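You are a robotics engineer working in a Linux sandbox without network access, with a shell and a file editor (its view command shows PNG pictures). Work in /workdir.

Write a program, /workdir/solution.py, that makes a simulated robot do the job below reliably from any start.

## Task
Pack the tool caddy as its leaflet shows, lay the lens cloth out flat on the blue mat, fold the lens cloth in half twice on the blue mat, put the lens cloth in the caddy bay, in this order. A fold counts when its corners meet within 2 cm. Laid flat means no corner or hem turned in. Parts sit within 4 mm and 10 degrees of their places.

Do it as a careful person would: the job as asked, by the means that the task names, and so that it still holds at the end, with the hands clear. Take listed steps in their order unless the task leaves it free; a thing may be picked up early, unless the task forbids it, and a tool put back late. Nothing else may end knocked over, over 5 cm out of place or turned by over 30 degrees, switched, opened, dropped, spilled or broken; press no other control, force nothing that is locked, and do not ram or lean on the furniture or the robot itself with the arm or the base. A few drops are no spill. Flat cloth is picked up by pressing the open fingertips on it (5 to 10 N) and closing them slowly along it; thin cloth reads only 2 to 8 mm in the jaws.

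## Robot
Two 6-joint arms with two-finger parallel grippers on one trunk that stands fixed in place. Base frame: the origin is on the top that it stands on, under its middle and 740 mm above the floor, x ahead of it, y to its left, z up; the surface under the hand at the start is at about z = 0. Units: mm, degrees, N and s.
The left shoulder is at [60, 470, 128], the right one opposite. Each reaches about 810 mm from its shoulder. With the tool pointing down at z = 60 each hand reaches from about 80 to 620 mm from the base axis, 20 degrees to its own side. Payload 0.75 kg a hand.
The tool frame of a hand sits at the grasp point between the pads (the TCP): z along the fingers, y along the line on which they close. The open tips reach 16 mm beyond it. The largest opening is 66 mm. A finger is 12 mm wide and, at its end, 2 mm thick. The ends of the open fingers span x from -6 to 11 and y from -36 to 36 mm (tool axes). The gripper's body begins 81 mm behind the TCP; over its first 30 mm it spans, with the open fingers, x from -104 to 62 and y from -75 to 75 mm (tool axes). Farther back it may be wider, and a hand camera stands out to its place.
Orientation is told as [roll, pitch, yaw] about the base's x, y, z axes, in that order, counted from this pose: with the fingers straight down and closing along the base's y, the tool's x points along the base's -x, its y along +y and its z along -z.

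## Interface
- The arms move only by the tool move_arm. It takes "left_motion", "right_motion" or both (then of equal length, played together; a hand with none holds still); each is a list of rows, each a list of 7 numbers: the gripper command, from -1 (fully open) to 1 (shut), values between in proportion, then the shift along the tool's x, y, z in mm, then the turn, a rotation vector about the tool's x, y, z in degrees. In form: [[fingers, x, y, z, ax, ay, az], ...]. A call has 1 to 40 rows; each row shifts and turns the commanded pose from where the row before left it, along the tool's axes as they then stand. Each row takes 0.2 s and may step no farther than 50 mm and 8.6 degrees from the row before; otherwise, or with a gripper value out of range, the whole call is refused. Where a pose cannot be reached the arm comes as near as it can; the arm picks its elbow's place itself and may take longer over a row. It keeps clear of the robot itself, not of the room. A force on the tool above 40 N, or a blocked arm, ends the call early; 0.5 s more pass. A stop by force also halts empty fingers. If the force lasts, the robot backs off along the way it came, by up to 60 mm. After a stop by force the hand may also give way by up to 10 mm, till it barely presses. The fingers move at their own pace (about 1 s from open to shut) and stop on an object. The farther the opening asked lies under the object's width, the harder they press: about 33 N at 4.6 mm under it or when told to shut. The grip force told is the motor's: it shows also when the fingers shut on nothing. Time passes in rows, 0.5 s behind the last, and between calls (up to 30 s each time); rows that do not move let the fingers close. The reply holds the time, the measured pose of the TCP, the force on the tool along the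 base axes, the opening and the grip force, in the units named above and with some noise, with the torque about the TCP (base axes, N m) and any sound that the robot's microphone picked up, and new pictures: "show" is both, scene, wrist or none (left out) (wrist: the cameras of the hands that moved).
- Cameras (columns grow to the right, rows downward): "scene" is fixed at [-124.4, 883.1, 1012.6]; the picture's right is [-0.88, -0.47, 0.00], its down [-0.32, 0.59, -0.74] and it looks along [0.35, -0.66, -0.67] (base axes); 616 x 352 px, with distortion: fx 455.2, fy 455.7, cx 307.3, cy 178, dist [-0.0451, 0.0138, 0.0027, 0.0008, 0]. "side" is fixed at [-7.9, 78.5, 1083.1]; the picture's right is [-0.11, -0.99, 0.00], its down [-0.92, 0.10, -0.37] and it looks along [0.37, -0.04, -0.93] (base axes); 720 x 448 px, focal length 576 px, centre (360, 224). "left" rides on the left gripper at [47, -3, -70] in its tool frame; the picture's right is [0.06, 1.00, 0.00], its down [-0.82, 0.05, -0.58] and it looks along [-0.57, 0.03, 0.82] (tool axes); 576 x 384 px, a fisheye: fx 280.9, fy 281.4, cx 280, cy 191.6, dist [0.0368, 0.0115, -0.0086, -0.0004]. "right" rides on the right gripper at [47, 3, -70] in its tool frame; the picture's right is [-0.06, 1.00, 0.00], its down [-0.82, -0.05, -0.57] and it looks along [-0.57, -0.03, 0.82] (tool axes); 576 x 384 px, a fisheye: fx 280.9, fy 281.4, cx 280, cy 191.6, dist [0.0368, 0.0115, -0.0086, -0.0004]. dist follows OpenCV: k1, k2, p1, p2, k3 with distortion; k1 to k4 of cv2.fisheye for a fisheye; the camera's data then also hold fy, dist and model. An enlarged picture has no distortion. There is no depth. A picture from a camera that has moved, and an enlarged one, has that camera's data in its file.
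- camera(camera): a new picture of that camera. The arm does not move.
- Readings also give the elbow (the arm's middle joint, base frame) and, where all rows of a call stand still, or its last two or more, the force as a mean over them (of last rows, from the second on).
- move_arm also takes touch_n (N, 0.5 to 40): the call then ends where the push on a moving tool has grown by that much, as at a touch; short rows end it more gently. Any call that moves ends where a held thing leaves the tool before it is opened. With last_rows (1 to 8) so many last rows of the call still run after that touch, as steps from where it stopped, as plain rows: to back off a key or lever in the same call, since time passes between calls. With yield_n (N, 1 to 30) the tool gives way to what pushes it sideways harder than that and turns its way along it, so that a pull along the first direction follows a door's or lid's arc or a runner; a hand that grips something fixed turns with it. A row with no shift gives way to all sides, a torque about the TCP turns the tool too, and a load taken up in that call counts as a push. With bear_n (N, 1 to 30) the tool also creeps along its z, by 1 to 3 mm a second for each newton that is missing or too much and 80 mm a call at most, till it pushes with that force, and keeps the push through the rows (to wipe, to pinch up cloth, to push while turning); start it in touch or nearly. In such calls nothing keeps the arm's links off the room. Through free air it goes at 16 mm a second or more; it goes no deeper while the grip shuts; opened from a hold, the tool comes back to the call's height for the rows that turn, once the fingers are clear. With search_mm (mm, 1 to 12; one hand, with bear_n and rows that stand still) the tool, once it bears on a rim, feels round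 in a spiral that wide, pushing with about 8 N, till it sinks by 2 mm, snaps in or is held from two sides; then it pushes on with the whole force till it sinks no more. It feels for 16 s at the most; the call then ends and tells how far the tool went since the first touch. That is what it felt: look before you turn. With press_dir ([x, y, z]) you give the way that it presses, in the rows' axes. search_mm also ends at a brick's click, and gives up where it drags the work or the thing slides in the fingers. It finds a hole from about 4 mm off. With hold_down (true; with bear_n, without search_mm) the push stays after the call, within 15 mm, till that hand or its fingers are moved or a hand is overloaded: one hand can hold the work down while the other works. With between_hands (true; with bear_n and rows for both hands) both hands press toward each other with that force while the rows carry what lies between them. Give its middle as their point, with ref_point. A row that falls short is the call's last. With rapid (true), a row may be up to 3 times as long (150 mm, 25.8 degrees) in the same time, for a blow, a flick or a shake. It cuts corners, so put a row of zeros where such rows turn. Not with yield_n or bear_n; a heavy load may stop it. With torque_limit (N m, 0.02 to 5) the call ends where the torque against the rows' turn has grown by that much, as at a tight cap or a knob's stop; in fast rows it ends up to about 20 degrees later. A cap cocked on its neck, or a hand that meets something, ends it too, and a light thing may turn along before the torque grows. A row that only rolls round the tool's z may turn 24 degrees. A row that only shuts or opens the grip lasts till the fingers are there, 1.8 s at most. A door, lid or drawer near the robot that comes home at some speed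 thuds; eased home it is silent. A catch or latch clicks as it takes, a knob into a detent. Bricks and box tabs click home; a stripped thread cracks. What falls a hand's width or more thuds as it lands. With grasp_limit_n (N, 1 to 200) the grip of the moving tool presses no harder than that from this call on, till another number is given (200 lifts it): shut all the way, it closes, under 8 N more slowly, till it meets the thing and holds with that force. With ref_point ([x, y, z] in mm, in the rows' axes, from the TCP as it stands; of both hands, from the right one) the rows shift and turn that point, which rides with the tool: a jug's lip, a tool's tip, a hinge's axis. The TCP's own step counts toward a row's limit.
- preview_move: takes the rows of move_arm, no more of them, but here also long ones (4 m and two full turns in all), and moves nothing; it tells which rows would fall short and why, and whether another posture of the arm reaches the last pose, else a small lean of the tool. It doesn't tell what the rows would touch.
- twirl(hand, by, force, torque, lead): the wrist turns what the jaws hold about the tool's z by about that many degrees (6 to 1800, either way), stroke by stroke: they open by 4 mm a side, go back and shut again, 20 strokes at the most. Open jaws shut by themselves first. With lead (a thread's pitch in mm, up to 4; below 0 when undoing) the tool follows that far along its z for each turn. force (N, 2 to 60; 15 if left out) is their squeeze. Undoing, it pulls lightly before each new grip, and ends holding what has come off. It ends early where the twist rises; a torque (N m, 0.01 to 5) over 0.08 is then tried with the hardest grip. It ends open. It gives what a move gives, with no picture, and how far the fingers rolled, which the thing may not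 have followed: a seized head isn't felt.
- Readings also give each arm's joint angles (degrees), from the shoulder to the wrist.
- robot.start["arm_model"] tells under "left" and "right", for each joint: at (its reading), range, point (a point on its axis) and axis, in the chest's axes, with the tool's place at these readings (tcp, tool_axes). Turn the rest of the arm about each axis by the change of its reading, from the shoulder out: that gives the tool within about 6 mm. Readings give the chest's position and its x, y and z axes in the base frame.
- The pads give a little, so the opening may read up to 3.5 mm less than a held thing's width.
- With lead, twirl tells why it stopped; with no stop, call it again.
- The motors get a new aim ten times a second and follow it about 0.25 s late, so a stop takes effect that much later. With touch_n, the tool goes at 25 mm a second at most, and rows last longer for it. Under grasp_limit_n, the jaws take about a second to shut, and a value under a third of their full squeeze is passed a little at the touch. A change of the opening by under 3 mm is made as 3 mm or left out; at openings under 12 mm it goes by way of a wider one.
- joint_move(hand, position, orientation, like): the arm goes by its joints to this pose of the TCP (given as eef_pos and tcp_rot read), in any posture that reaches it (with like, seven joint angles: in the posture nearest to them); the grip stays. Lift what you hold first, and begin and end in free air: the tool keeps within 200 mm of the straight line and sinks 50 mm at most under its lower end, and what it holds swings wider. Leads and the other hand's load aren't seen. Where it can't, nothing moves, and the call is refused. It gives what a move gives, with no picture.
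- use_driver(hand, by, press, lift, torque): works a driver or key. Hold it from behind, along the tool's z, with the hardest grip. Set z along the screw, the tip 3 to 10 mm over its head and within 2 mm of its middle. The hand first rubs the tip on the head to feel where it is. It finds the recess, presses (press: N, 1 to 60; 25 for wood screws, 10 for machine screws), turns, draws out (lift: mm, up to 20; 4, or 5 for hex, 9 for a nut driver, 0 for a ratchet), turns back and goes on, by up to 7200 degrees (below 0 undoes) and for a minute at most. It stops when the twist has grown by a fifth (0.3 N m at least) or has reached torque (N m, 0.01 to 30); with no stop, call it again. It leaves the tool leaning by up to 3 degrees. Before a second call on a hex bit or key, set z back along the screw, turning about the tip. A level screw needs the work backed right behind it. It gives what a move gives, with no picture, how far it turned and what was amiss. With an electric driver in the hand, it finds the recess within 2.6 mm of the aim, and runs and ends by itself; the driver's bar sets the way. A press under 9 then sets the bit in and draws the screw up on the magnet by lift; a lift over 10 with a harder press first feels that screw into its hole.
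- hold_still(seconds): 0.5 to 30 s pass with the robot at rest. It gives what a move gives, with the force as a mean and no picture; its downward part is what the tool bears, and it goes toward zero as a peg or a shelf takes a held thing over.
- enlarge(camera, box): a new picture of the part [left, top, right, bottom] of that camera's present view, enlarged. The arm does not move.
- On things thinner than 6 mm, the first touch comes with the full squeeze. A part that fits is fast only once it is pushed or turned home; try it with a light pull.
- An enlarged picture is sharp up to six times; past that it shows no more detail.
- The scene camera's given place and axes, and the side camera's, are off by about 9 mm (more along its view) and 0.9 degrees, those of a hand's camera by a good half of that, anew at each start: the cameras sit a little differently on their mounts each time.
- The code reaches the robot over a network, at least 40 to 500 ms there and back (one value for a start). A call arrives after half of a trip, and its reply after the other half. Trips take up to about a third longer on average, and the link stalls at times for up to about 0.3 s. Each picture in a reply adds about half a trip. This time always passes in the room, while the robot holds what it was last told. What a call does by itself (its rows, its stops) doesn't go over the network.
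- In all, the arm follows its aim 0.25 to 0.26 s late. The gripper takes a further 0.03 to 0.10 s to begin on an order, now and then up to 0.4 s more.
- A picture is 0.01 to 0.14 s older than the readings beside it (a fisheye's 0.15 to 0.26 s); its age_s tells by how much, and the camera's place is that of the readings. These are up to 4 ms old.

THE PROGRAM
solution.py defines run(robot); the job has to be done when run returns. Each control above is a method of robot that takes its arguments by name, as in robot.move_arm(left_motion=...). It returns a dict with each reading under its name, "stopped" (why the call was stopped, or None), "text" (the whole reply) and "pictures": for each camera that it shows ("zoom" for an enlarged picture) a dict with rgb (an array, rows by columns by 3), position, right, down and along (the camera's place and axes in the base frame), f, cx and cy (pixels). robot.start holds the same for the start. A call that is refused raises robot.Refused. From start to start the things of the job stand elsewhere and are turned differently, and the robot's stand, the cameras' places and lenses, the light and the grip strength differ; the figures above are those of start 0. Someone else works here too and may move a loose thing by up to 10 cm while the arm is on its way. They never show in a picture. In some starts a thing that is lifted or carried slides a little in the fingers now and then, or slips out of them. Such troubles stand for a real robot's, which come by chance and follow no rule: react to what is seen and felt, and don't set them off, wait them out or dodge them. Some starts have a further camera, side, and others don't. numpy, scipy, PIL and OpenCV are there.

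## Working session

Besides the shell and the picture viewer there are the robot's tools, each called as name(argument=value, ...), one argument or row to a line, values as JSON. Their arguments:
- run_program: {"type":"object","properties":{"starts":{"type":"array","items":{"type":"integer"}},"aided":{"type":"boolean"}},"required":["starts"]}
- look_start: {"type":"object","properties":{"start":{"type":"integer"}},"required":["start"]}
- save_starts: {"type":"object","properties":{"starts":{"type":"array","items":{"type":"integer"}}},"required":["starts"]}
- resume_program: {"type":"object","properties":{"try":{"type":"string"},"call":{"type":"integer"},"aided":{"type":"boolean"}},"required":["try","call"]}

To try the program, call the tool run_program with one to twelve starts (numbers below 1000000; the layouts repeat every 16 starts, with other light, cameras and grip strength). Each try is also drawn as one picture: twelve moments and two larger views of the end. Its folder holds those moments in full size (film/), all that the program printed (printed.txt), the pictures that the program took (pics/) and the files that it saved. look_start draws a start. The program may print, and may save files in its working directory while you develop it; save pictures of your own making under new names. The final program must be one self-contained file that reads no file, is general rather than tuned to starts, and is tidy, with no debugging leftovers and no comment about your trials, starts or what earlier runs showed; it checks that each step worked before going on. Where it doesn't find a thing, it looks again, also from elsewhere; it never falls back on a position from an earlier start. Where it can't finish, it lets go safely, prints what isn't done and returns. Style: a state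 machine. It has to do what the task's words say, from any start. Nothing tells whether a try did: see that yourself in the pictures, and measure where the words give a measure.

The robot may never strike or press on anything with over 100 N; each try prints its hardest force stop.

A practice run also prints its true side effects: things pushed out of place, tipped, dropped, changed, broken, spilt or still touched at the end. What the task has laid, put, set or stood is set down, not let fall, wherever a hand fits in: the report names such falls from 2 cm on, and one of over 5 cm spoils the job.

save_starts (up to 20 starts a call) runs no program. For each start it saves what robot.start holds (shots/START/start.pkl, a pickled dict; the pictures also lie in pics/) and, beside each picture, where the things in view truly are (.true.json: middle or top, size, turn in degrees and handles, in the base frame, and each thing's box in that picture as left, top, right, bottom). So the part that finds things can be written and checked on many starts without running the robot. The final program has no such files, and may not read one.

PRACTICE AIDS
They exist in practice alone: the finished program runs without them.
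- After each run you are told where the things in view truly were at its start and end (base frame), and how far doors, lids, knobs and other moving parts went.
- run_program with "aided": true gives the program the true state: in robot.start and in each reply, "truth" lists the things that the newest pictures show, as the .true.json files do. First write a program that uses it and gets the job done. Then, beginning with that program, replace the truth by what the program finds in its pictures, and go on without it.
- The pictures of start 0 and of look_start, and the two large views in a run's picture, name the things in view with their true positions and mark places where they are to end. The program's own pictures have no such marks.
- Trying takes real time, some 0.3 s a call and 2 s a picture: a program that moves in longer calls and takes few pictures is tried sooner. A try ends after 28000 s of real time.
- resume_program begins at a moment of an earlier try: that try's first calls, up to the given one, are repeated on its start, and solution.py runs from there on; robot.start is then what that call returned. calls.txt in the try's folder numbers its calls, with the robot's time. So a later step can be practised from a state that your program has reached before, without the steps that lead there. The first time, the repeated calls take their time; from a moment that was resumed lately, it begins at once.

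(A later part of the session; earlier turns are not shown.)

```bash
cd /workdir; cat src/g_packing.py
```

```text
# ---------------------------------------------------------------- packing

# The leaflet's steps 2 to 4, each as (kind of part, pocket).
LEAFLET_STEPS = (
    (("black spool", "black spool"), ("red spool", "red spool"), ("tip cleaner", "tip cleaner"),
     ("solder spool", "solder spool")),
    (("flux bottle", "flux bottle"), ("battery", "right battery"), ("battery", "left battery"),
     ("multimeter", "multimeter")),
    (("tip pack", "tip pack"), ("solder pump", "solder pump")),
)
POCKET_DEPTH = FOAM_TOP - POCKET_FLOOR
PADS = frame((3.4, 0, 8))


@dataclass(eq=False)
class Part:
    shape: Shape
    pocket: str
    pose: np.ndarray = None     # None while it is not known where the part is
    score: float = 0.0
    packed: bool = False

    @property
    def body(self):
        return self.shape.hull.placed(self.pose)

    def seats(self):
        """The poses in the caddy's axes in which the part sits as the leaflet shows."""
        return [upright(*POCKETS[self.pocket].middle, yaw - 90, POCKET_FLOOR)
                for yaw in np.arange(0, 360, self.shape.period or 20)]


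@dataclass
class Grasp:
    in_hand: np.ndarray         # the part's pose in the tool's axes
    width: float
    opening: float = 0.0        # of the fingers as they come down
    seat: np.ndarray = None
    edges: tuple = ()           # as the hand's camera saw them when the fingers had shut

    def tool(self, pose):
        return pose @ inverse(self.in_hand)

    @property
    def shortfall(self):
        """How far above the pocket's floor the part still is when the fingertips reach the foam."""
        corners = grid((TIP_FAR[0], TIP_NEAR[0]), (0,), (TIP[2],))
        return max(0.0, POCKET_DEPTH + 0.8 - apply(inverse(self.in_hand), corners)[:, 2].min())

    def play(self, *spread):
        """Covariance in the part's axes, from its freedom between the pads in the tool's axes."""
        moves = np.array([step_between(self.in_hand, PADS @ step(0.01 * axis) @ inverse(PADS) @ self.in_hand) / 0.01
                          for axis in np.diag(spread)])
        return moves.T @ moves


def grasps(shape, lean):
    """The ways of holding a part from above with the fingers leaning so."""
    for yaw in np.arange(0, 360, 90 if shape.period else 15):
        width = shape.size[1 if yaw % 180 == 0 else 0]
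        if width < WIDEST - 10:
            point = about_z(yaw) @ (7 * np.sin(np.radians(lean)), 0, shape.grip_height)
            yield Grasp(inverse(fingers_at(point, yaw, lean)), width)


class Packing:
    """The states that put the parts into their pockets, one after the other, with the right hand."""

    SURVEY = (((150, -250), 70, -25), ((310, -350), 25, -20), ((330, -540), -15, -20), ((520, -540), -10, -10),
              ((660, -470), 0, 0), ((500, -360), 15, -10), ((560, -330), 40, -10), ((620, -600), -30, 0),
              ((640, -420), -40, 5), ((420, -450), -60, -15), ((420, -260), 80, -15), ((230, -330), -20, -20),
              ((90, -200), 110, -20), ((220, -600), -60, -25))
    SURE, LIKELY = 0.75, 0.6
    TAPS = np.vstack([np.zeros(3), ring(1.4, 0, 5), ring(2.6, 0, 8)])

    def __init__(self, place, then):
        self.place, self.arm, self.then = place, place.right, then
        self.parts = [Part(SHAPES[kind], pocket) for parts in LEAFLET_STEPS for kind, pocket in parts]
        self.part = self.grasp = None
        self.proud = 0.0
        self.bias = np.eye(4)
        self.spurned = []           # tool poses that did not get a part picked up
        self.tries = Counter()

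    # ------------------------------------------------------------ what is where

    @property
    def loose(self):
        return [part for part in self.parts if not part.packed]

    @property
    def filled(self):
        return [part.pocket for part in self.parts if part.packed]

    def bodies(self, but=None):
        return [part.body for part in self.parts if part.pose is not None and part is not but]

    @property
    def fixed(self):
        return self.place.furniture + [CADDY.placed(self.place.caddy)]

    def confirm(self, picture, part):
        """Checks a loose part against a picture, and forgets its place if it is plainly not there."""
        search = Search(picture, part.shape, self.fixed + self.bodies(part))
        if search.marks(part.pose)[1] < 0.75:
            return False
        found = search.fit(levelled(part.pose), ON_TABLE, reaches=(8, 5, 3, 2, 2))
        if found.score < self.SURE:
            found = max(found, search.near(levelled(part.pose)), key=lambda sighting: sighting.score)
        if found.score > self.LIKELY:
            part.pose, part.score = found.pose, max(part.score, found.score)
        elif found.score < 0.35 or part is self.part:
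            part.pose, part.score = None, 0.0
        return found.score > self.LIKELY

    def discover(self, picture):
        """Looks in a picture for the parts whose place is not sure."""
        low, high = (-40, self.place.right_edge), (770, self.place.right_edge + 570)
        shapes = dict.fromkeys(part.shape for part in self.loose if part.score < self.SURE)
        sightings = [(found, shape) for shape in shapes
                     for found in Search(picture, shape, self.fixed).anywhere(low, high)
                     if found.score > self.LIKELY and found.in_view > 0.7]
        for found, shape in sorted(sightings, key=lambda entry: -entry[0].score):
            middle = apply(found.pose, [shape.middle])
            rivals = [part for part in self.loose if part.pose is not None and part.body.distance(middle)[0] < 6]
            part = min((part for part in self.loose if part.shape is shape), key=lambda part: (part not in rivals, part.score))
            if all(other.score < found.score for other in rivals + [part]):
                for other in rivals:
                    other.pose, other.score = None, 0.0
                part.pose, part.score = found.pose, found.score

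    def observe(self, picture):
        """Brings the loose parts up to date. Tells whether the one in work was seen in its place."""
        seen = [part for part in self.loose if part.pose is not None and self.confirm(picture, part)]
        self.discover(picture)
        return self.part in seen

    def see_caddy(self, picture, pose):
        """Fits the caddy, with the part in work at a pose, and notes how far off the tool was reckoned."""
        solids = self.bodies(self.part) + [self.part.shape.hull.placed(pose)]
        fit = self.place.locator.caddy(picture, self.filled, solids, least=25)
        self.bias = picture.tool @ inverse(self.arm.pose)
        for part in self.parts:
            if part.packed:
                part.pose = self.place.caddy @ part.seats()[0]
        return fit

    def see_held(self, picture):
        """Measures how far the part has slid in the fingers. Tells whether it is still held."""
        grasp = self.grasp
        expected = picture.tool @ grasp.in_hand
        self.see_caddy(picture, expected)
        expected = picture.tool @ grasp.in_hand
        spread = grasp.play(1.0, 0.2, 0.5, 0.2, 3.0, 0.3) + np.diag([0, 0, 8.0, 0, 0, 0]) ** 2
        fits = [fit_edges(picture, lambda eye: grasp.edges, expected, spread, raised(expected, -slide),
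                          (8, 6, 4, 3, 3), Search(picture, self.part.shape).masked) for slide in (0, 3, 6, 9, 13, 18)]
        fit = max(fits, key=lambda fit: fit.share - 0.04 * np.sqrt(abs(fit.change[2])))
        if fit.share > 0.7 and (fit.change[2] < -1.0 or abs(fit.change[2]) > 2.5 or tilt_of(step(fit.change)) > 2.5):
            grasp.in_hand = inverse(picture.tool) @ fit.pose
        return self.holds

    @property
    def holds(self):
        return -5 < self.arm.opening - self.grasp.width < 3

    # ------------------------------------------------------------ planning

    def room_for(self, tool, opening, fixed, bodies):
        return min(hand_gap(raised(tool, height), opening, fixed, bodies) for height in (0, 25))

    def best_opening(self, tool, width, fixed, bodies):
        """Cost and width of the opening that best passes between the part and its neighbours."""
        best = (np.inf, width + 16.0)
        for spare in (8, 6, 4):
            if crowding(spare) < best[0]:
                gap = self.room_for(tool, width + 2 * spare, fixed, bodies)
                best = min(best, (crowding(spare) + crowding(gap), width + 2.0 * spare))
        return best

    def best_seat(self, grasp, twist):
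        """Cost and pose of the easiest way to seat the part with a grasp."""
        fixed, bodies = self.place.furniture, self.bodies(self.part)
        best = (np.inf, None)
        for seat in self.part.seats():
            tool = raised(grasp.tool(self.place.caddy @ seat), grasp.shortfall)
            if self.arm.at_ease(tool) and self.arm.reaches(raised(tool, 70)) and abs(self.arm.twist(tool)) < 160:
                gap = self.room_for(tool, grasp.width + 7, fixed, bodies)
                cost = crowding(gap + 2) + 0.01 * abs(self.arm.twist(tool)) + 0.01 * abs(self.arm.twist(tool) - twist)
                best = min(best, (cost, seat), key=lambda entry: entry[0])
        return best

    def plan(self):
        """The easiest grasp that picks the part up where it is and also seats it."""
        fixed, bodies = self.fixed, self.bodies(self.part)
        best = (np.inf, None)
        for lean in sorted(span(36, 6), key=abs):
            picks = []
            for grasp in grasps(self.part.shape, lean):
                tool = grasp.tool(self.part.pose)
                twist = self.arm.twist(tool)
                cost = abs(lean) / 5 + 0.005 * abs(twist) + 0.02 * min(abs(twist - self.arm.joints[5]), 60)
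                cost += max(0.0, 15 - self.arm.foot_gap(tool, grasp.width + 16)) / 2
                cost += 5 * sum(np.linalg.norm(step_between(tool, other)) < 28 for other in self.spurned)
                if cost < best[0] and self.arm.at_ease(tool) and abs(twist) < 160:
                    tightness, grasp.opening = self.best_opening(tool, grasp.width, fixed, bodies)
                    picks.append((cost + tightness, grasp, twist))
            for cost, grasp, twist in sorted(picks, key=lambda entry: entry[0])[:4]:
                if cost < best[0]:
                    seating, grasp.seat = self.best_seat(grasp, twist)
                    best = min(best, (cost + seating, grasp), key=lambda entry: entry[0])
        return best[1]

    def viewpoint(self):
        """Tool pose a little behind and above the grasp, clear of the part's neighbours."""
        shape, tool = self.part.shape, self.grasp.tool(self.part.pose)
        tops = [body.corners[:, 2].max() + 12 for body in self.bodies() if body.distance(tool[None, :3, 3])[0] < 80]
        height = max(shape.size[2] + 30, *tops) - shape.grip_height
        poses = (self.arm.eased(moved(tool, height * UP + tool[:3, 0] * (1, 1, 0) * back))
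                 for back in (8 + shape.size[0] / 6, 0))
        return max(poses, key=lambda pose: min(10, hand_gap(pose, WIDEST, self.place.furniture)))

    def carrying_path(self, goal):
        """Lowest way on which the held part and the hand clear everything: up, then over to the goal."""
        arm, in_hand, fixed, bodies = self.arm, self.grasp.in_hand, self.fixed, self.bodies(self.part)

        def clear(tool):
            return (clearance(apply(tool @ in_hand, self.part.shape.hull.points), fixed + bodies) > 11
                    and hand_gap(tool, self.grasp.width, fixed, bodies) > 8)

        for height in (45, 62, 75, 105):
            ends = [arm.eased(raised(end, height - (end @ in_hand)[2, 3])) for end in (arm.pose, goal)]
            for close, route in zip(arm.routes(*ends, 12), arm.routes(*ends, 30)):
                if all(map(clear, close)):
                    return arm.through([raised(arm.pose, 12), ends[0], ends[0]], 15) + route
        return arm.through([raised(arm.pose, 12), ends[0], ends[0]], 15) + route

    def over_pocket(self, height):
        """Tool pose that holds the part in line with its pocket, that high above the floor."""
        return inverse(self.bias) @ self.grasp.tool(raised(self.place.caddy @ self.grasp.seat, height))

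    @property
    def hover(self):
        return POCKET_DEPTH + 4 + (self.grasp.shortfall > 3)

    @property
    def offset(self):
        """The held part's place with regard to its seat."""
        return (self.bias @ self.arm.pose @ self.grasp.in_hand - self.place.caddy @ self.grasp.seat)[:3, 3]

    # ------------------------------------------------------------ states

    def survey(self):
        self.attempt("survey", 8, "a part for the caddy cannot be found")
        self.part = None
        self.arm.set_opening(WIDEST)
        for (x, y), yaw, ahead in self.SURVEY:
            self.observe(self.place.view(self.arm, gaze((x, y, 0), 330, yaw, ahead)))
            if all(part.score > self.SURE for part in self.loose):
                break
        return self.choose if all(part.pose is not None for part in self.loose) else self.survey

    def choose(self):
        if not self.loose:
            return self.then
        if any(part.pose is None for part in self.loose):
            return self.survey
        self.part = self.loose[0]
        self.attempt(self.part.pocket, 8, f"the {self.part.pocket} could not be packed")
        self.grasp = self.plan()
        if self.grasp is None:
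            raise Failed(f"there is no way to pick up the {self.part.pocket}")
        return self.approach

    def approach(self):
        """Looks at the part from close above."""
        tool = self.grasp.tool(self.part.pose)
        self.arm.set_opening(max(self.grasp.opening, 50))
        self.place.travel(self.arm, self.viewpoint(), look=True)
        if not self.observe(self.place.look(self.arm)) or any(part.pose is None for part in self.loose):
            return self.choose
        self.grasp = self.plan()
        if self.grasp is None or np.linalg.norm(step_between(tool, self.grasp.tool(self.part.pose))) > 25:
            return self.choose
        return self.take

    def take(self):
        """Brings the fingers down round the part, checks that it is between them, and shuts them."""
        place, arm, part, grasp = self.place, self.arm, self.part, self.grasp
        tool = grasp.tool(part.pose)
        arm.set_opening(grasp.opening)
        over = arm.eased(raised(tool, part.shape.size[2] - part.shape.grip_height + 12))
        if not place.move(arm, arm.eased(raised(tool, arm.pose[2, 3] - tool[2, 3])), over, over, tool, pace=12, look=True):
            return self.back_off
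        found = Search(place.look(arm), part.shape).fit(part.pose, ON_TABLE / 4, reaches=(14, 10, 6, 4, 3, 3))
        if found.score < 0.5:
            return self.back_off
        part.pose = found.pose
        place.settle(arm, grasp.tool(part.pose), across=1.5, along=1.5, angle=2.0, tries=2)
        grasp.in_hand = inverse(arm.pose) @ part.pose
        grasp.in_hand[1, 3] = 0
        place.grip([arm], 0, look=True)
        return self.feel if self.holds else self.back_off

    def feel(self):
        """Measures how the part sits between the shut fingers."""
        grasp, picture = self.grasp, self.place.look(self.arm)
        search = Search(picture, self.part.shape)
        found = search.fit(picture.tool @ grasp.in_hand, grasp.play(1.5, 0.8, 1.0, 0.6, 1.0, 1.2),
                           reaches=(12, 8, 6, 4, 3, 3))
        if found.score > 0.5:
            grasp.in_hand = inverse(picture.tool) @ found.pose
        grasp.edges = search.trace(picture.tool @ grasp.in_hand)
        return self.carry

    def back_off(self):
        """Opens the fingers and lifts them clear."""
        self.spurned.append(self.grasp.tool(self.part.pose))
        self.place.grip([self.arm], self.grasp.opening, 1)
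        self.place.move(self.arm, self.arm.eased(raised(self.arm.pose, 70)), pace=15)
        return self.choose

    def carry(self):
        place, arm = self.place, self.arm
        self.bias = np.eye(4)
        goal = self.over_pocket(0)
        place.follow({arm: self.carrying_path(moved(goal, -20 * goal[:3, 0]))}, look=True)
        return self.align if self.holds and self.see_held(place.look(arm)) else self.release

    def align(self):
        """Holds the part just over its pocket."""
        place, arm = self.place, self.arm
        self.attempt((self.part.pocket, "align"), 6, f"the {self.part.pocket} does not go into its pocket")
        place.move(arm, self.over_pocket(max(self.hover, self.offset[2])), self.over_pocket(self.hover),
                   pace=10, look=True)
        for _ in range(3):
            if not self.holds or not self.see_held(place.look(arm)):
                return self.release
            far_off = np.hypot(*self.offset[:2]) > 2
            place.settle(arm, self.over_pocket(self.hover), across=0.5, along=1.5, angle=0.5, tries=3)
            if not far_off:
                break
        return self.insert

    def insert(self):
        """Lowers the part into its pocket. Where it meets the foam, it is tried again a little aside."""
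        place, arm = self.place, self.arm
        entry = POCKET_DEPTH - np.clip(8 / arm.stiffness, 3.5, 5.5)
        place.move(arm, self.over_pocket(entry), pace=3, free=False)
        for aside in self.TAPS:
            if not self.holds:
                return self.release
            if self.offset[2] < POCKET_DEPTH - 2:
                return self.sink
            over = moved(self.over_pocket(self.hover), aside)
            place.move(arm, raised(arm.pose, self.hover - self.offset[2]), over, over, over,
                       moved(self.over_pocket(entry), aside), pace=3, free=False)
            if not aside.any() and self.has_slid():
                break
        return self.withdraw

    def has_slid(self):
        before = self.grasp.in_hand
        self.see_held(self.place.look(self.arm))
        return self.grasp.in_hand is not before

    def sink(self):
        """Lowers the part until it stands on the pocket's floor, or the fingertips reach the foam."""
        place, arm, grasp = self.place, self.arm, self.grasp
        for beyond in (-0.5, 2.0):
            place.move(arm, raised(arm.pose, grasp.shortfall - beyond - self.offset[2]), pace=3, free=False)
            if not self.holds or self.offset[2] < grasp.shortfall + 2.3:
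                return self.release
        self.has_slid()
        allowed = 2.3 if self.tries[self.part.pocket, "align"] < 2 else 5.0
        return self.release if self.offset[2] < grasp.shortfall + allowed else self.withdraw

    def withdraw(self):
        self.place.move(self.arm, raised(self.arm.pose, self.hover + 3 - self.offset[2]), pace=4, free=False)
        return self.align

    def release(self):
        """Lets the part go, and looks from above whether it is in its pocket."""
        place, arm, part, grasp = self.place, self.arm, self.part, self.grasp
        felt_home = self.holds and self.offset[2] < 2.3
        place.grip([arm], grasp.width + 7, 2)
        clear = raised(arm.pose, part.shape.size[2] - part.shape.grip_height + 15)
        place.move(arm, arm.eased(clear), pace=12, free=False)
        arm.set_opening(WIDEST)
        over = self.over_pocket(0)
        back = moved(over, over[:3, 0] * (1, 1, 0) * 30)
        place.move(arm, arm.eased(raised(clear, max(0, 115 - clear[2, 3]))), arm.eased(raised(back, 135 - back[2, 3])),
                   look=True)
        picture = place.look(arm)
        place.calibration.loosen("caddy", (1.0, 1.0, 0.3))
        self.see_caddy(picture, place.caddy @ grasp.seat)
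        part.pose = place.caddy @ grasp.seat
        if not Search(picture, part.shape, self.bodies(part)).seated(part.pose):
            return self.lost
        part.packed = felt_home
        return self.choose if felt_home else self.press_home

    def press_home(self):
        """Feels with the fingertips how high the part's top is, and rubs it home if it stands proud."""
        place, arm, part, grasp = self.place, self.arm, self.part, self.grasp
        width = max(8.0, grasp.width - 14)
        arm.set_opening(width)
        tool = grasp.tool(part.pose)
        tips = apply(tool, np.array([TIP_NEAR, TIP_FAR] * 2) * (1, 0, 1) + grid((0,), (-width / 2, width / 2), (0, 0)))
        top = POCKET_FLOOR + part.shape.top(apply(inverse(part.pose), tips))
        touch = inverse(self.bias) @ raised(tool, top - tips[:, 2].min())
        press = raised(touch, -np.clip(5 / arm.stiffness, 1.5, 4.0))
        place.move(arm, raised(touch, arm.pose[2, 3] - touch[2, 3]), raised(touch, 12), pace=15)
        place.move(arm, raised(press, 1), pace=3, free=False)
        rub = [moved(press, part.pose[:3, :3] @ (x, y, 0)) for x, y in ((5, 0), (-5, 0), (0, 0), (0, 2.5), (0, -2.5), (0, 0))]
        for _ in range(2):
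            if arm.pose[2, 3] - touch[2, 3] > 2.0:
                place.move(arm, *rub, pace=2.5, free=False)
        self.proud = arm.pose[2, 3] - touch[2, 3]
        part.packed = self.proud < 3.0
        place.move(arm, raised(touch, 25), pace=10, free=False)
        return self.choose if part.packed else self.regrip

    def regrip(self):
        """Takes a part that stands proud in its pocket out again."""
        place, arm, grasp = self.place, self.arm, self.grasp
        tool = self.over_pocket(max(grasp.shortfall, min(self.proud, POCKET_DEPTH)))
        place.grip([arm], grasp.width + 8, 1)
        place.move(arm, raised(tool, 15), tool, pace=6, free=False)
        place.grip([arm], 0)
        if not self.holds:
            return self.release
        grasp.in_hand = inverse(self.bias @ arm.pose) @ raised(self.part.pose, self.proud)
        place.move(arm, raised(arm.pose, 25), pace=6, free=False, look=True)
        return self.feel

    def lost(self):
        self.part.pose, self.part.score = None, 0.0
        return self.choose

    def attempt(self, what, most, complaint):
        self.tries[what] += 1
        if self.tries[what] > most:
            raise Failed(complaint)


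def crowding(gap):
    """Cost of passing something that closely."""
    return np.inf if gap < 0.5 else 0.3 * max(0.0, 8 - gap) ** 2
```

```bash
cd /workdir; for s in 44 45 47; do echo "== $s"; grep -v why runs/037_start$s/say.txt | cut -c1-230 | head -60; done
```

```text
== 44
[27]     seen False 0.00 0.00 0.00 0.00 0.00 0.00 0.00 0.87 0.00 0.00
[28]     seen False 0.86 0.89 0.93 0.82 0.78 0.92 0.89 0.88 0.94 0.00
[29]     seen False 0.86 0.89 0.93 0.82 0.78 0.92 0.89 0.88 0.94 0.75
[29] survey None  t=110 cpu=3.8
[29] choose black spool at [ 329.4 -398.8   -0.3] yaw 15 lean 0 open 48 t=110 cpu=0.2
[30]     seen True 0.88 0.89 0.93 0.90 0.78 0.95 0.90 0.88 0.94 0.75
[30] approach black spool at [ 329.8 -399.7   -0.5] yaw 15 lean 0 open 48 t=114 cpu=0.3
[31]     settle True [ 1.1  0.9 -0.1] [-0.   0.4 -0.1]
[32] take black spool  t=120 cpu=0.1
[32] feel black spool  t=120 cpu=0.0
[33]     caddy (153, 0.99, array([ 1.1,  0.3, -0.2,  0. , -0.1,  0. ])) bias [-0.6 -0.2  0.2]
[33]     held in_hand [ 1.4 -0.  23.9] [-0. -0. -1.] open 30.4 off [12.5 13.2 31.8]
[33] carry black spool  t=124 cpu=0.1
[34]     caddy (103, 0.94, array([-0. , -0.4,  0. , -0. , -0. ,  0. ])) bias [ 0.   0.3 -0. ]
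[34]     held in_hand [ 1.4 -0.  23.9] [-0. -0. -1.] open 30.4 off [ 3.1  1.9 15.5]
[38]     settle False [-1.   0.6 -0.1] [ 0.  -0.1  0.1]
[39]     caddy (103, 0.94, array([-0. , -0.5, -0.1, -0. , -0. ,  0. ])) bias [0.  0.4 0.1]
[39]     held in_hand [ 1.4 -0.  23.9] [-0. -0. -1.] open 30.4 off [-0.9  0.7 15.7]
[42]     settle True [0.1 0.4 0.9] [ 0. -0. -0.]
[42] align black spool off [ 0.   0.4 16.5] F [-0.2 -0.3 -0.4] t=137 cpu=0.2
[43] insert black spool off [0.4 0.9 6.9] F [0.91 0.65 1.86] t=139 cpu=0.0
[44] sink black spool off [1.  1.4 1. ] F [-0.64 -0.76  2.72] t=141 cpu=0.0
[47]     caddy (273, 0.83, array([ 0.6,  0.3, -0. , -0. , -0. ,  0.1])) bias [-0.1 -0.   0. ]
[47] release black spool  t=146 cpu=0.1
[47] lost black spool  t=146 cpu=0.0
[47] choose black spool  t=146 cpu=0.0
[48]     seen False 0.00 0.89 0.93 0.90 0.78 0.95 0.90 0.88 0.94 0.75
[49]     seen False 0.00 0.90 0.93 0.90 0.79 0.95 0.90 0.88 0.94 0.75
[50]     seen False 0.00 0.90 0.93 0.90 0.79 0.95 0.90 0.88 0.94 0.75
[51]     seen False 0.00 0.90 0.93 0.90 0.79 0.95 0.90 0.88 0.94 0.86
[52]     seen False 0.00 0.90 0.93 0.90 0.79 0.95 0.92 0.88 0.94 0.86
[53]     seen False 0.00 0.90 0.93 0.90 0.79 0.95 0.92 0.88 0.94 0.86
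[54]     seen False 0.00 0.90 0.93 0.90 0.79 0.95 0.96 0.88 0.94 0.89
[55]     seen False 0.00 0.90 0.93 0.90 0.79 0.95 0.96 0.88 0.94 0.90
[56]     seen False 0.00 0.94 0.93 0.90 0.79 0.95 0.96 0.88 0.97 0.90
[57]     seen False 0.00 0.94 0.93 0.90 0.93 0.95 0.96 0.88 0.97 0.90
[58]     seen False 0.00 0.94 0.93 0.90 0.93 0.95 0.96 0.88 0.97 0.90
[59]     seen False 0.00 0.94 0.93 0.90 0.93 0.95 0.96 0.92 0.97 0.90
[60]     seen False 0.00 0.94 0.93 0.90 0.93 0.95 0.96 0.92 0.97 0.90
[61]     seen False 0.00 0.94 0.93 0.90 0.93 0.95 0.96 0.92 0.97 0.90
[61] survey None  t=205 cpu=3.8
[62]     seen False 0.00 0.94 0.93 0.90 0.93 0.95 0.96 0.92 0.97 0.90
[63]     seen False 0.00 0.94 0.93 0.90 0.93 0.95 0.96 0.92 0.97 0.90
[64]     seen False 0.00 0.94 0.93 0.90 0.93 0.95 0.96 0.92 0.97 0.90
[65]     seen False 0.00 0.94 0.93 0.90 0.93 0.95 0.96 0.92 0.97 0.90
[66]     seen False 0.00 0.94 0.93 0.90 0.93 0.95 0.96 0.92 0.97 0.90
[67]     seen False 0.00 0.94 0.93 0.90 0.93 0.95 0.96 0.92 0.97 0.90
[68]     seen False 0.00 0.94 0.93 0.90 0.93 0.96 0.96 0.92 0.97 0.90
[69]     seen False 0.00 0.94 0.93 0.90 0.93 0.96 0.96 0.92 0.97 0.90
[70]     seen False 0.00 0.94 0.93 0.90 0.93 0.96 0.96 0.92 0.97 0.90
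[71]     seen False 0.00 0.94 0.93 0.90 0.93 0.96 0.96 0.92 0.97 0.90
[72]     seen False 0.00 0.94 0.93 0.90 0.93 0.96 0.96 0.92 0.97 0.90
[73]     seen False 0.00 0.94 0.93 0.90 0.93 0.96 0.96 0.92 0.97 0.90
[74]     seen False 0.00 0.94 0.93 0.90 0.93 0.96 0.96 0.92 0.97 0.90
[75]     seen False 0.00 0.94 0.93 0.90 0.93 0.96 0.96 0.92 0.97 0.90
[75] survey None  t=267 cpu=3.4
[76]     seen False 0.00 0.94 0.93 0.90 0.93 0.96 0.96 0.92 0.97 0.90
[77]     seen False 0.00 0.94 0.94 0.90 0.93 0.96 0.96 0.92 0.97 0.90
[78]     seen False 0.00 0.94 0.94 0.90 0.93 0.96 0.96 0.92 0.97 0.90
[79]     seen False 0.00 0.94 0.94 0.90 0.93 0.96 0.96 0.92 0.97 0.90
== 45
[27]     seen False 0.00 0.00 0.00 0.00 0.00 0.75 0.00 0.92 0.00 0.00
[28]     seen False 0.81 0.00 0.85 0.85 0.79 0.75 0.00 0.92 0.00 0.84
[29]     seen False 0.81 0.82 0.85 0.85 0.79 0.92 0.92 0.92 0.95 0.84
[29] survey None  t=110 cpu=4.2
[29] choose black spool at [ 404.3 -315.7   -0.2] yaw 30 lean 0 open 48 t=110 cpu=0.3
[30]     seen True 0.81 0.82 0.85 0.85 0.79 0.96 0.92 0.92 0.95 0.84
[30] approach black spool at [ 404.4 -315.7   -0.4] yaw 30 lean 0 open 48 t=115 cpu=0.4
[31]     settle True [-0.   1.   0.6] [-0.  -0.  -0.1]
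[32] take black spool  t=121 cpu=0.1
[32] feel black spool  t=121 cpu=0.0
[33]     caddy (216, 0.95, array([ 0.5, -0.4, -0.2, -0. , -0.1,  0. ])) bias [-0.3  0.2  0.1]
[33]     held in_hand [ 1.7 -0.  24.6] [ 0. -0. -1.] open 30.0 off [14.5 10.5 30. ]
[33] carry black spool  t=124 cpu=0.1
[34]     caddy (164, 0.96, array([ 0.7, -0.4, -0.4, -0. , -0.1, -0. ])) bias [-0.4  0.3  0.3]
[34]     held in_hand [ 1.7 -0.  24.6] [ 0. -0. -1.] open 30.0 off [ 0.   0.1 16.5]
[34]     settle True [0.1 0.2 0.9] [-0.1 -0.2 -0.1]
[34] align black spool off [ 0.   0.1 16.5] F [ 1.   1.9 -0.5] t=126 cpu=0.1
[35] insert black spool off [-0.1 -0.6  7.3] F [1.1  1.53 2.05] t=128 cpu=0.0
[36] sink black spool off [-0.6 -0.9  1.2] F [0.73 1.82 2.14] t=130 cpu=0.0
[39]     caddy (277, 0.81, array([ 0.9,  0.6,  0.1, -0. , -0.1,  0.1])) bias [-0.1 -0.1 -0. ]
[39] release black spool  t=136 cpu=0.1
[39] lost black spool  t=136 cpu=0.0
[39] choose black spool  t=136 cpu=0.0
[40]     seen False 0.00 0.82 0.85 0.85 0.79 0.96 0.92 0.92 0.95 0.84
[41]     seen False 0.00 0.82 0.85 0.85 0.81 0.96 0.92 0.92 0.95 0.84
[42]     seen False 0.00 0.89 0.85 0.85 0.81 0.96 0.92 0.92 0.95 0.84
[43]     seen False 0.00 0.93 0.85 0.85 0.81 0.96 0.95 0.92 0.95 0.84
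[44]     seen False 0.00 0.93 0.86 0.85 0.82 0.96 0.96 0.92 0.96 0.84
[45]     seen False 0.00 0.93 0.86 0.89 0.82 0.96 0.96 0.92 0.96 0.84
[46]     seen False 0.00 0.93 0.86 0.89 0.82 0.96 0.96 0.92 0.96 0.84
[47]     seen False 0.00 0.93 0.88 0.89 0.82 0.96 0.96 0.92 0.96 0.84
[48]     seen False 0.00 0.93 0.88 0.89 0.96 0.96 0.96 0.92 0.96 0.84
[49]     seen False 0.00 0.93 0.88 0.89 0.96 0.96 0.96 0.92 0.96 0.90
[50]     seen False 0.00 0.93 0.88 0.89 0.96 0.96 0.96 0.92 0.96 0.90
[51]     seen False 0.00 0.93 0.88 0.89 0.96 0.96 0.96 0.93 0.96 0.90
[52]     seen False 0.00 0.93 0.88 0.89 0.96 0.96 0.96 0.93 0.96 0.92
[53]     seen False 0.00 0.93 0.88 0.89 0.96 0.96 0.96 0.93 0.96 0.92
[53] survey None  t=195 cpu=3.8
[54]     seen False 0.00 0.93 0.88 0.89 0.96 0.96 0.96 0.93 0.96 0.92
[55]     seen False 0.00 0.93 0.88 0.89 0.96 0.96 0.96 0.93 0.96 0.92
[56]     seen False 0.00 0.93 0.88 0.89 0.96 0.96 0.96 0.93 0.96 0.92
[57]     seen False 0.00 0.93 0.88 0.89 0.96 0.96 0.96 0.93 0.96 0.92
[58]     seen False 0.00 0.93 0.88 0.89 0.96 0.96 0.96 0.93 0.97 0.92
[59]     seen False 0.00 0.93 0.88 0.89 0.96 0.96 0.96 0.93 0.97 0.92
[60]     seen False 0.00 0.93 0.88 0.89 0.96 0.96 0.96 0.93 0.97 0.92
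[61]     seen False 0.00 0.94 0.89 0.89 0.96 0.96 0.96 0.93 0.97 0.92
[62]     seen False 0.00 0.94 0.89 0.89 0.96 0.96 0.96 0.93 0.97 0.92
[63]     seen False 0.00 0.94 0.89 0.89 0.96 0.96 0.96 0.93 0.97 0.92
[64]     seen False 0.00 0.94 0.89 0.89 0.96 0.96 0.96 0.93 0.97 0.92
[65]     seen False 0.00 0.94 0.89 0.89 0.96 0.96 0.96 0.93 0.97 0.92
[66]     seen False 0.00 0.94 0.89 0.89 0.96 0.96 0.96 0.93 0.97 0.92
[67]     seen False 0.00 0.94 0.89 0.89 0.96 0.96 0.96 0.93 0.97 0.92
[67] survey None  t=257 cpu=3.6
[68]     seen False 0.00 0.94 0.89 0.89 0.96 0.96 0.96 0.93 0.97 0.92
[69]     seen False 0.00 0.94 0.89 0.89 0.96 0.96 0.96 0.93 0.97 0.92
[70]     seen False 0.00 0.94 0.89 0.89 0.96 0.96 0.96 0.93 0.97 0.92
[71]     seen False 0.00 0.94 0.89 0.89 0.96 0.96 0.96 0.93 0.97 0.92
[72]     seen False 0.00 0.94 0.89 0.89 0.96 0.96 0.96 0.93 0.97 0.92
[73]     seen False 0.00 0.94 0.89 0.89 0.96 0.96 0.96 0.93 0.97 0.92
[74]     seen False 0.00 0.94 0.89 0.89 0.96 0.96 0.96 0.93 0.97 0.92
== 47
[27]     seen False 0.00 0.00 0.00 0.87 0.00 0.00 0.00 0.00 0.00 0.00
[28]     seen False 0.87 0.89 0.87 0.87 0.86 0.89 0.00 0.90 0.92 0.69
[29]     seen False 0.87 0.89 0.87 0.87 0.86 0.91 0.00 0.90 0.92 0.69
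[30]     seen False 0.87 0.90 0.87 0.87 0.86 0.91 0.00 0.90 0.92 0.69
[31]     seen False 0.87 0.90 0.87 0.87 0.86 0.92 0.00 0.90 0.92 0.83
[32]     seen False 0.87 0.93 0.87 0.87 0.86 0.96 0.00 0.90 0.92 0.83
[33]     seen False 0.87 0.93 0.87 0.87 0.86 0.96 0.91 0.90 0.92 0.91
[33] survey None  t=132 cpu=6.1
[33] choose black spool at [ 361.6 -379.6   -0.1] yaw 45 lean 0 open 48 t=132 cpu=0.4
[34]     seen True 0.87 0.93 0.87 0.87 0.86 0.96 0.91 0.90 0.92 0.91
[34] approach black spool at [ 363.  -379.1    0.4] yaw 45 lean 0 open 48 t=135 cpu=0.4
[36]     settle True [0.6 0.2 0.5] [-0.1  0.  -0. ]
[37] take black spool  t=143 cpu=0.1
[37] feel black spool  t=143 cpu=0.0
[38]     caddy (296, 0.97, array([ 0.3, -0.4, -0.2, -0.1, -0.1,  0.1])) bias [-0.2  0.2  0.1]
[38]     held in_hand [ 0.3  0.  24.2] [ 0. -0. -1.] open 30.4 off [10.2 14.7 31.5]
[38] carry black spool  t=147 cpu=0.2
[39]     caddy (212, 0.99, array([0.1, 0. , 0.1, 0. , 0. , 0. ])) bias [-0.1  0.  -0.1]
[39]     held in_hand [ 0.3  0.  24.2] [ 0. -0. -1.] open 30.4 off [-0.9 -0.8 15. ]
[42]     settle True [-0.3 -0.4  0.1] [ 0.1  0.1 -0.2]
[42] align black spool off [-0.3 -0.3 15.7] F [ 0.2 -0.6  0.4] t=155 cpu=0.1
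[43] insert black spool off [-1.  -0.3  6.7] F [1.4  0.77 2.57] t=157 cpu=0.0
[44] sink black spool off [-1.  -0.5 -0.4] F [2.01 0.7  4.04] t=159 cpu=0.0
[47]     caddy (361, 0.9, array([-0.4,  0.4,  0.3,  0.1,  0. ,  0.1])) bias [ 0.  -0.  -0.2]
[47] release black spool  t=166 cpu=0.1
[47] choose red spool at [ 440.1 -302.3    0.6] yaw 30 lean 0 open 48 t=166 cpu=0.3
[48]     seen True 0.93 0.87 0.87 0.86 0.96 0.91 0.90 0.92 0.91
[48] approach red spool at [ 437.2 -303.1    0.6] yaw 30 lean 0 open 48 t=169 cpu=0.3
[49]     settle True [-0.9  0.2  0.2] [ 0.2 -0.2  0.3]
[50] take red spool  t=175 cpu=0.1
[50] feel red spool  t=175 cpu=0.0
[51]     caddy (221, 0.95, array([ 0.5, -0.5, -0.3, -0.1, -0. ,  0. ])) bias [-0.2  0.2  0.2]
[51]     held in_hand [-0.4 -0.1 24.3] [ 0.01  0.   -1.  ] open 30.3 off [15.1 12.3 49.5]
[51] carry red spool  t=179 cpu=0.2
[52]     caddy (165, 0.98, array([-0.2,  0.1, -0.3,  0. , -0. , -0. ])) bias [ 0.1 -0.1  0.2]
[52]     held in_hand [-0.4 -0.1 24.3] [ 0.01  0.   -1.  ] open 30.3 off [-0.2 -0.  15.5]
[52]     settle True [-0.2  0.1 -0.1] [-0.1 -0.1 -0. ]
[52] align red spool off [-0.2 -0.  15.5] F [1.6 0.4 0.4] t=182 cpu=0.1
[53] insert red spool off [0.3 0.6 5.9] F [1.36 1.1  1.82] t=184 cpu=0.0
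[54] sink red spool off [ 0.7  1.2 -0.3] F [1.43 1.3  3.25] t=186 cpu=0.0
[57]     caddy (266, 0.91, array([-1. ,  0.2,  0.1,  0. ,  0. , -0.1])) bias [ 0.1 -0.  -0.1]
[57] release red spool  t=193 cpu=0.1
[57] choose tip cleaner at [  47. -196.   -0.] yaw 90 lean 0 open 54 t=193 cpu=0.1
[58]     seen True 0.87 0.87 0.86 0.96 0.91 0.90 0.92 0.91
[58] approach tip cleaner at [  46.5 -195.4    0.6] yaw 90 lean 0 open 54 t=198 cpu=0.2
[62]     settle False [-0.3  1.4  0.4] [0.  0.2 0. ]
[63] take tip cleaner  t=208 cpu=0.1
[63] feel tip cleaner  t=208 cpu=0.0
[64]     caddy (109, 0.88, array([ 0.7, -0.5, -0.3, -0. , -0. ,  0. ])) bias [-0.3  0.2  0.2]
[64]     held in_hand [ 1.6  0.4 21.2] [-0.01  0.   -1.  ] open 36.3 off [13.6 11.2 31.4]
[64] carry tip cleaner  t=213 cpu=0.1
[65]     caddy (92, 0.96, array([ 0.5, -0.2, -0.3, -0. , -0. ,  0. ])) bias [-0.3  0.2  0.2]
[65]     held in_hand [ 1.6  0.4 21.2] [-0.01  0.   -1.  ] open 36.3 off [-0.9 -1.2 13.1]
[69]     settle False [-0.7 -0.6 -1.8] [ 0.  -0.2 -0.1]
[69] align tip cleaner off [-0.8 -0.7 13.9] F [ 1.4  2.3 -0.3] t=223 cpu=0.1
[70] insert tip cleaner off [-0.4 -0.4  6.3] F [1.25 1.85 2.3 ] t=225 cpu=0.0
[71] sink tip cleaner off [-0.8 -0.1 -0.5] F [0.95 1.17 1.88] t=227 cpu=0.0
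[74]     caddy (174, 0.95, array([ 0.2,  0.1, -0.2, -0. , -0. ,  0. ])) bias [-0.  -0.   0.2]
[74] release tip cleaner  t=233 cpu=0.1
[74] choose solder spool at [ 185.1 -410.     0.3] yaw 30 lean 6 open 56 t=233 cpu=0.3
```

```bash
cd /workdir; cat src/e_parts.py; cat off.py; cat m.py; cat tmp/lift.py
```

```text
# ---------------------------------------------------------------- the parts

def rounded_block(length, width, height, radius):
    """A block that stands on its origin, its edges rounded off."""
    half = np.array([length, width, height]) / 2
    insets = [radius * np.roll(inset, shift) for inset in ((0.0, 0.8, 0.8), (0.3, 0.3, 1.0)) for shift in range(3)]
    corners = np.vstack([(half - inset) * grid((-1, 1), (-1, 1), (-1, 1)) for inset in insets])
    return Solid(corners + half[2] * UP)


def rod(height, *levels, sides=16):
    """A body that lies along x at a height, through the given (radius, x) levels."""
    points = np.vstack([ring(radius, x, sides) for radius, x in levels])
    return Solid(points[:, (2, 0, 1)] + height * UP)


def disc(radius, height, x=0.0, y=0.0):
    return drum((radius, height), (radius, height + 0.05)).placed(frame((x, y, 0)))


def patch(xs, ys, height):
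    return block(xs, ys, (height, height + 0.05))


@dataclass(eq=False)
class Shape:
    """What a part looks like. Its axes stand under its middle, with x along its length."""

    pieces: list            # (solid, colour); the first colour is the telling one
    size: tuple
    period: float           # the turn after which it looks the same; 0 if it is round
    grip_height: float      # of the fingertips, when they hold it
    vague: int = 0          # so many of the first pieces have no exact outline

    def __post_init__(self):
        self.colour = self.pieces[0][1]
        self.hull = Solid(np.vstack([solid.corners for solid, _ in self.pieces]), spacing=5)
        self.middle = self.size[2] / 2 * UP
        self.yaws = np.arange(0, self.period or 1, 10.0)

    def edges(self, eye):
        found = []
        for solid, _ in self.pieces[self.vague:]:
            points, tangents = solid.edges(eye)
            lifted = points + 0.6 * unit(eye - points)
            free = ~np.any([other.hides(eye, lifted) for other, _ in self.pieces], axis=0)
            found.append((points[free], tangents[free]))
        return tuple(np.vstack(arrays) for arrays in zip(*found))

    def top(self, points):
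        """Height of the part under the highest of some places."""
        shares = [solid.entry(point + 100 * UP, point[None])[0] for point in level(points, 0) for solid, _ in self.pieces]
        return 100 * (1 - min(shares))

    def marks(self, picture, eye):
        """Marks for the part's colours, and for the lack of its colour round it, as an eye sees it."""
        sight = unit(self.middle - eye)
        across = unit(np.cross(sight, (0.6, 0.8, 0.01)))
        steps_across = span(np.linalg.norm(self.size) / 2 + 7, np.sqrt(self.size[0] * self.size[1]) / 12)
        targets = self.middle + grid(steps_across, steps_across) @ [across, np.cross(sight, across)]
        targets = targets[np.isfinite(self.hull.entry(eye, targets, 6))]
        entries = np.array([solid.entry(eye, targets) for solid, _ in self.pieces])
        share = entries.min(0)
        hit = np.isfinite(share)
        points = eye + share[hit, None] * (targets[hit] - eye)
        shown = np.array([colour for _, colour in self.pieces])[entries.argmin(0)[hit]]
        marks = [(points[shown == colour], picture.colours[colour], 3.0 if colour == self.colour else 1.0)
                 for colour in dict.fromkeys(colour for _, colour in self.pieces) if colour]
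        marks.append((targets[np.isinf(self.hull.entry(eye, targets, 1.0))], picture.colours[self.colour], -3.0))
        return [mark for mark in marks if len(mark[0])]


SHAPES = {
    "black spool": Shape([(drum((16, 0), (16, 34)), "dark")], (32, 32, 34), 0, 17),
    "red spool": Shape([(drum((16, 0), (16, 34)), "red"), (disc(4.7, 34), "")], (32, 32, 34), 0, 17),
    "solder spool": Shape([(disc(20.1, 29.9), "blue"), (disc(4.7, 30), ""), (disc(20.1, 0), "blue"),
                           (drum((17.4, 0.1), (17.4, 29.8)), "")], (40, 40, 30), 0, 15),
    "tip cleaner": Shape([(disc(15, 27.8), "yellow"), (drum((19, 0), (19, 27.5)), "plain")], (38, 38, 28), 0, 14, 1),
    "flux bottle": Shape([(drum((7.7, 53), (7.7, 64.8), (1.9, 77.5)), "red"),
                          (drum((14.2, 0), (14.2, 44.2), (7.7, 53)), "light")], (28, 28, 78), 0, 26),
    "battery": Shape([(rounded_block(16.8, 25.9, 45, 1.7), "orange"), (disc(3.7, 48, y=-6.4), ""),
                      (disc(3.7, 48, y=6.4), "")], (17, 26, 48), 180, 24),
    "multimeter": Shape([(rounded_block(84.3, 50, 26, 3.6), "yellow"),
                         (patch((-38.5, 38.5), (-19.8, 19.8), 26), "plain"),
                         (patch((-35.5, -4.7), (-15.3, 15.3), 26.1), "light"),
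                         (disc(12, 29, x=17), "dark")], (84, 50, 29), 360, 14),
    "tip pack": Shape([(rounded_block(27.6, 23.8, 34.2, 1.5), "purple")], (28, 24, 34), 180, 17),
    "solder pump": Shape([(rod(10.5, (11.3, -48.2), (11.3, 49.8), sides=8), "green"),
                          (rod(10.5, (7.2, 49.8), (1.7, 70.3)), "light"),
                          (rod(10.5, (2.5, -64.6), (2.5, -48.2), sides=8), ""),
                          (rod(10.5, (7.5, -70), (7.5, -64.6)), "dark")], (140, 21, 21), 360, 5),
}
ON_TABLE = np.diag([4.0, 4.0, 1.0, 0.4, 0.4, 8.0]) ** 2


@dataclass
class Sighting:
    pose: np.ndarray
    score: float            # 1 if colours and edges are all as they should be
    in_view: float          # share of the part that nothing hid


class Search:
    """Looks for one kind of part in one picture, in which some solids may hide it."""

    def __init__(self, picture, shape, solids=()):
        self.picture, self.shape, self.solids = picture, shape, solids
        self.eye = picture.camera[:3, 3]

    def masked(self, points):
        return ~self.picture.shows(points) | hidden_by(self.solids, self.eye, points)

    def marks(self, pose):
        """The marks that can be seen with the part at a pose, and their share of all."""
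        marks = self.shape.marks(self.picture, apply(inverse(pose), self.eye))
        seen = ~self.masked(apply(pose, np.vstack([points for points, _, _ in marks])))
        seen = np.split(seen, np.cumsum([len(points) for points, _, _ in marks])[:-1])
        return [(points[free], image, weight) for (points, image, weight), free in zip(marks, seen)], seen[0].mean()

    def fit(self, expected, spread, start=None, reaches=(5, 3, 2, 2)):
        """The part, fitted by its edges."""
        if not self.shape.period:
            unturned = np.array([1, 1, 1, 1, 1, 0.01])
            spread = spread * np.outer(unturned, unturned)
        fit = fit_edges(self.picture, self.shape.edges, expected, spread, start, reaches, self.masked)
        marks, in_view = self.marks(fit.pose)
        return Sighting(fit.pose, 0.65 * best_pose(self.picture, [fit.pose], marks)[1] + 0.35 * fit.share, in_view)

    def trace(self, pose):
        """The part's clear edges just as the picture has them, as points and tangents in its axes."""
        local = inverse(self.picture.camera) @ pose
        eye = inverse(local)[:3, 3]
        points, tangents = self.shape.edges(eye)
        across = unit(np.cross(tangents, points - eye))
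        pixels = self.picture.pixels(apply(local, points))
        per_mm = self.picture.pixels(apply(local, points + across)) - pixels
        offsets, strength = self.picture.find_edges(pixels, unit(per_mm), 6)
        clear = (strength > 8) & ~self.masked(apply(pose, points))
        return (points + across * (offsets / np.linalg.norm(per_mm, axis=1))[:, None])[clear], tangents[clear]

    def seated(self, seat):
        """Whether the part shows above the foam as it does in its seat."""
        spread = np.diag([0.7, 0.7, 0.3, 0.3, 0.3, 1.0 if self.shape.period else 0.01]) ** 2
        fit = fit_edges(self.picture, self.shape.edges, seat, spread, None, (5, 4, 3, 3),
                        lambda points: self.masked(points) | (points[:, 2] < FOAM_TOP + 1))
        points, image, _ = self.marks(fit.pose)[0][0]
        points = points[apply(fit.pose, points)[:, 2] > FOAM_TOP + 1]
        coloured = len(points) and best_pose(self.picture, [fit.pose], [(points, image, 1.0)])[1] > 0.72
        return fit.share > 0.42 and (coloured or self.shape.colour == "dark")

    def _shifted(self, pose, *grids):
        """Score and pose of the best match among level shifts, each grid a (reach, spacing)."""
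        marks = self.marks(pose)[0]
        for reach, spacing in grids:
            shifts = level(grid(span(reach, spacing), span(reach, spacing)), 0)
            pose, score = best_pose(self.picture, [moved(pose, shift) for shift in shifts], marks)
        return score, pose

    def near(self, pose, turns=(0,)):
        """The part near a pose, at the best of some turns."""
        score, pose = self._shifted(pose, (30, 6))
        tries = [self._shifted(pose @ frame(rotation=about_z(angle)), (6, 3), (1.5, 1.5))
                 for angle in (turns if score > 0.35 else turns[:1])]
        tries.sort(key=lambda entry: -entry[0])
        return max((self.fit(turned, ON_TABLE) for _, turned in tries[:4]), key=lambda found: found.score)

    def anywhere(self, low, high, count=4):
        """Sightings of what looks most like the part in a region of the table."""
        def allowed(points):
            feet = level(points, 10)
            return ~self.masked(points) & np.all([solid.distance(feet) > 0 for solid in self.solids], axis=0)

        turns = {0: (0,), 180: np.arange(0, 180, 15), 360: (0, -4, 4)}[self.shape.period]
        marks = self.shape.marks(self.picture, 2000 * UP)
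        poses = find_flat(self.picture, marks, self.shape.yaws, low, high, 4.0, count, allowed)
        return [self.near(pose, turns) for pose in poses if best_pose(self.picture, [pose], marks[:1])[1] > 0.25]
"""offline: restore the program's state at a logged cloth state"""
import pic,pickle,numpy as np,solution as S
from solution import *
class Stop(Exception): pass
class Bot:
    Refused=Stop
    def __init__(s,r): s.start=r; s.calls=[]
    def __getattr__(s,n): raise Stop(n)
def states(run,name):
    st,calls,notes=L=pic.load(run)
    return L,[(n[0],notes[i+1][2]) for i,n in enumerate(notes) if n[1]=='state' and n[2]==name]
def picture(w,calls,n,side=None):
    r=calls[n-1][2]; side=side or next(iter(r['pictures'])); pic.rgb(r['pictures'][side]); a=getattr(w,side); a.read(r); return a.picture(r)
def at(L,n,snap):
    r=L[1][n-1][2]; b=Bot(r); S.LOG['robot']=b; S.LOG['f']=open('tmp/off.txt','w'); S.FROM='x'
    w=S.restore(b,pickle.loads(snap)); S.begin=lambda r:w
    return S.setup(b)
"""m.py cols width run:call[:cam] ... -> tmp/a.png"""
import sys,pic
L={}; ims=[]; lab=[]
for a in sys.argv[3:]:
    run,n,*cam=a.split(':')
    if run not in L: L[run]=pic.load(run)
    for c,p in L[run][1][int(n)-1][2]['pictures'].items():
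        if not cam or c.startswith(cam[0]): ims.append(pic.rgb(p)); lab.append(a.replace('_start','/'))
pic.sheet(ims,'tmp/a.png',int(sys.argv[1]),int(sys.argv[2]),lab)
import sys; sys.path.insert(0,'.')
from off import *
import time
for s in range(32,44):
    L,sts=states('036_start%d'%s,'lift')
    for n,snap in sts[:2]:
        w,p,c=at(L,n,snap); k=n
        while not L[1][k-1][2]['pictures']: k-=1
        c.outline=c.trace([picture(w,L[1],k)],(200,-300,0),230,LAYER)
        t=time.time()
        try: r=c.lift().__name__
        except Stop: r='free hem' if c.tries['free hem'] else [(a.side[0],ints(q.middle[:2]),int(q.way),c.hands.holds[a].lean) for a,q in c.pinches.items()],int(apart(*(q.middle for q in c.pinches.values())))
        print(s,n,r,'%.1f'%(time.time()-t),cloth_line(w) if 0 else ' '.join(ints(x[:2]) for x in np.array(truth(L[1][k-1][2],'lens cloth')[0]['own_corners'])[[0,3]]))
```

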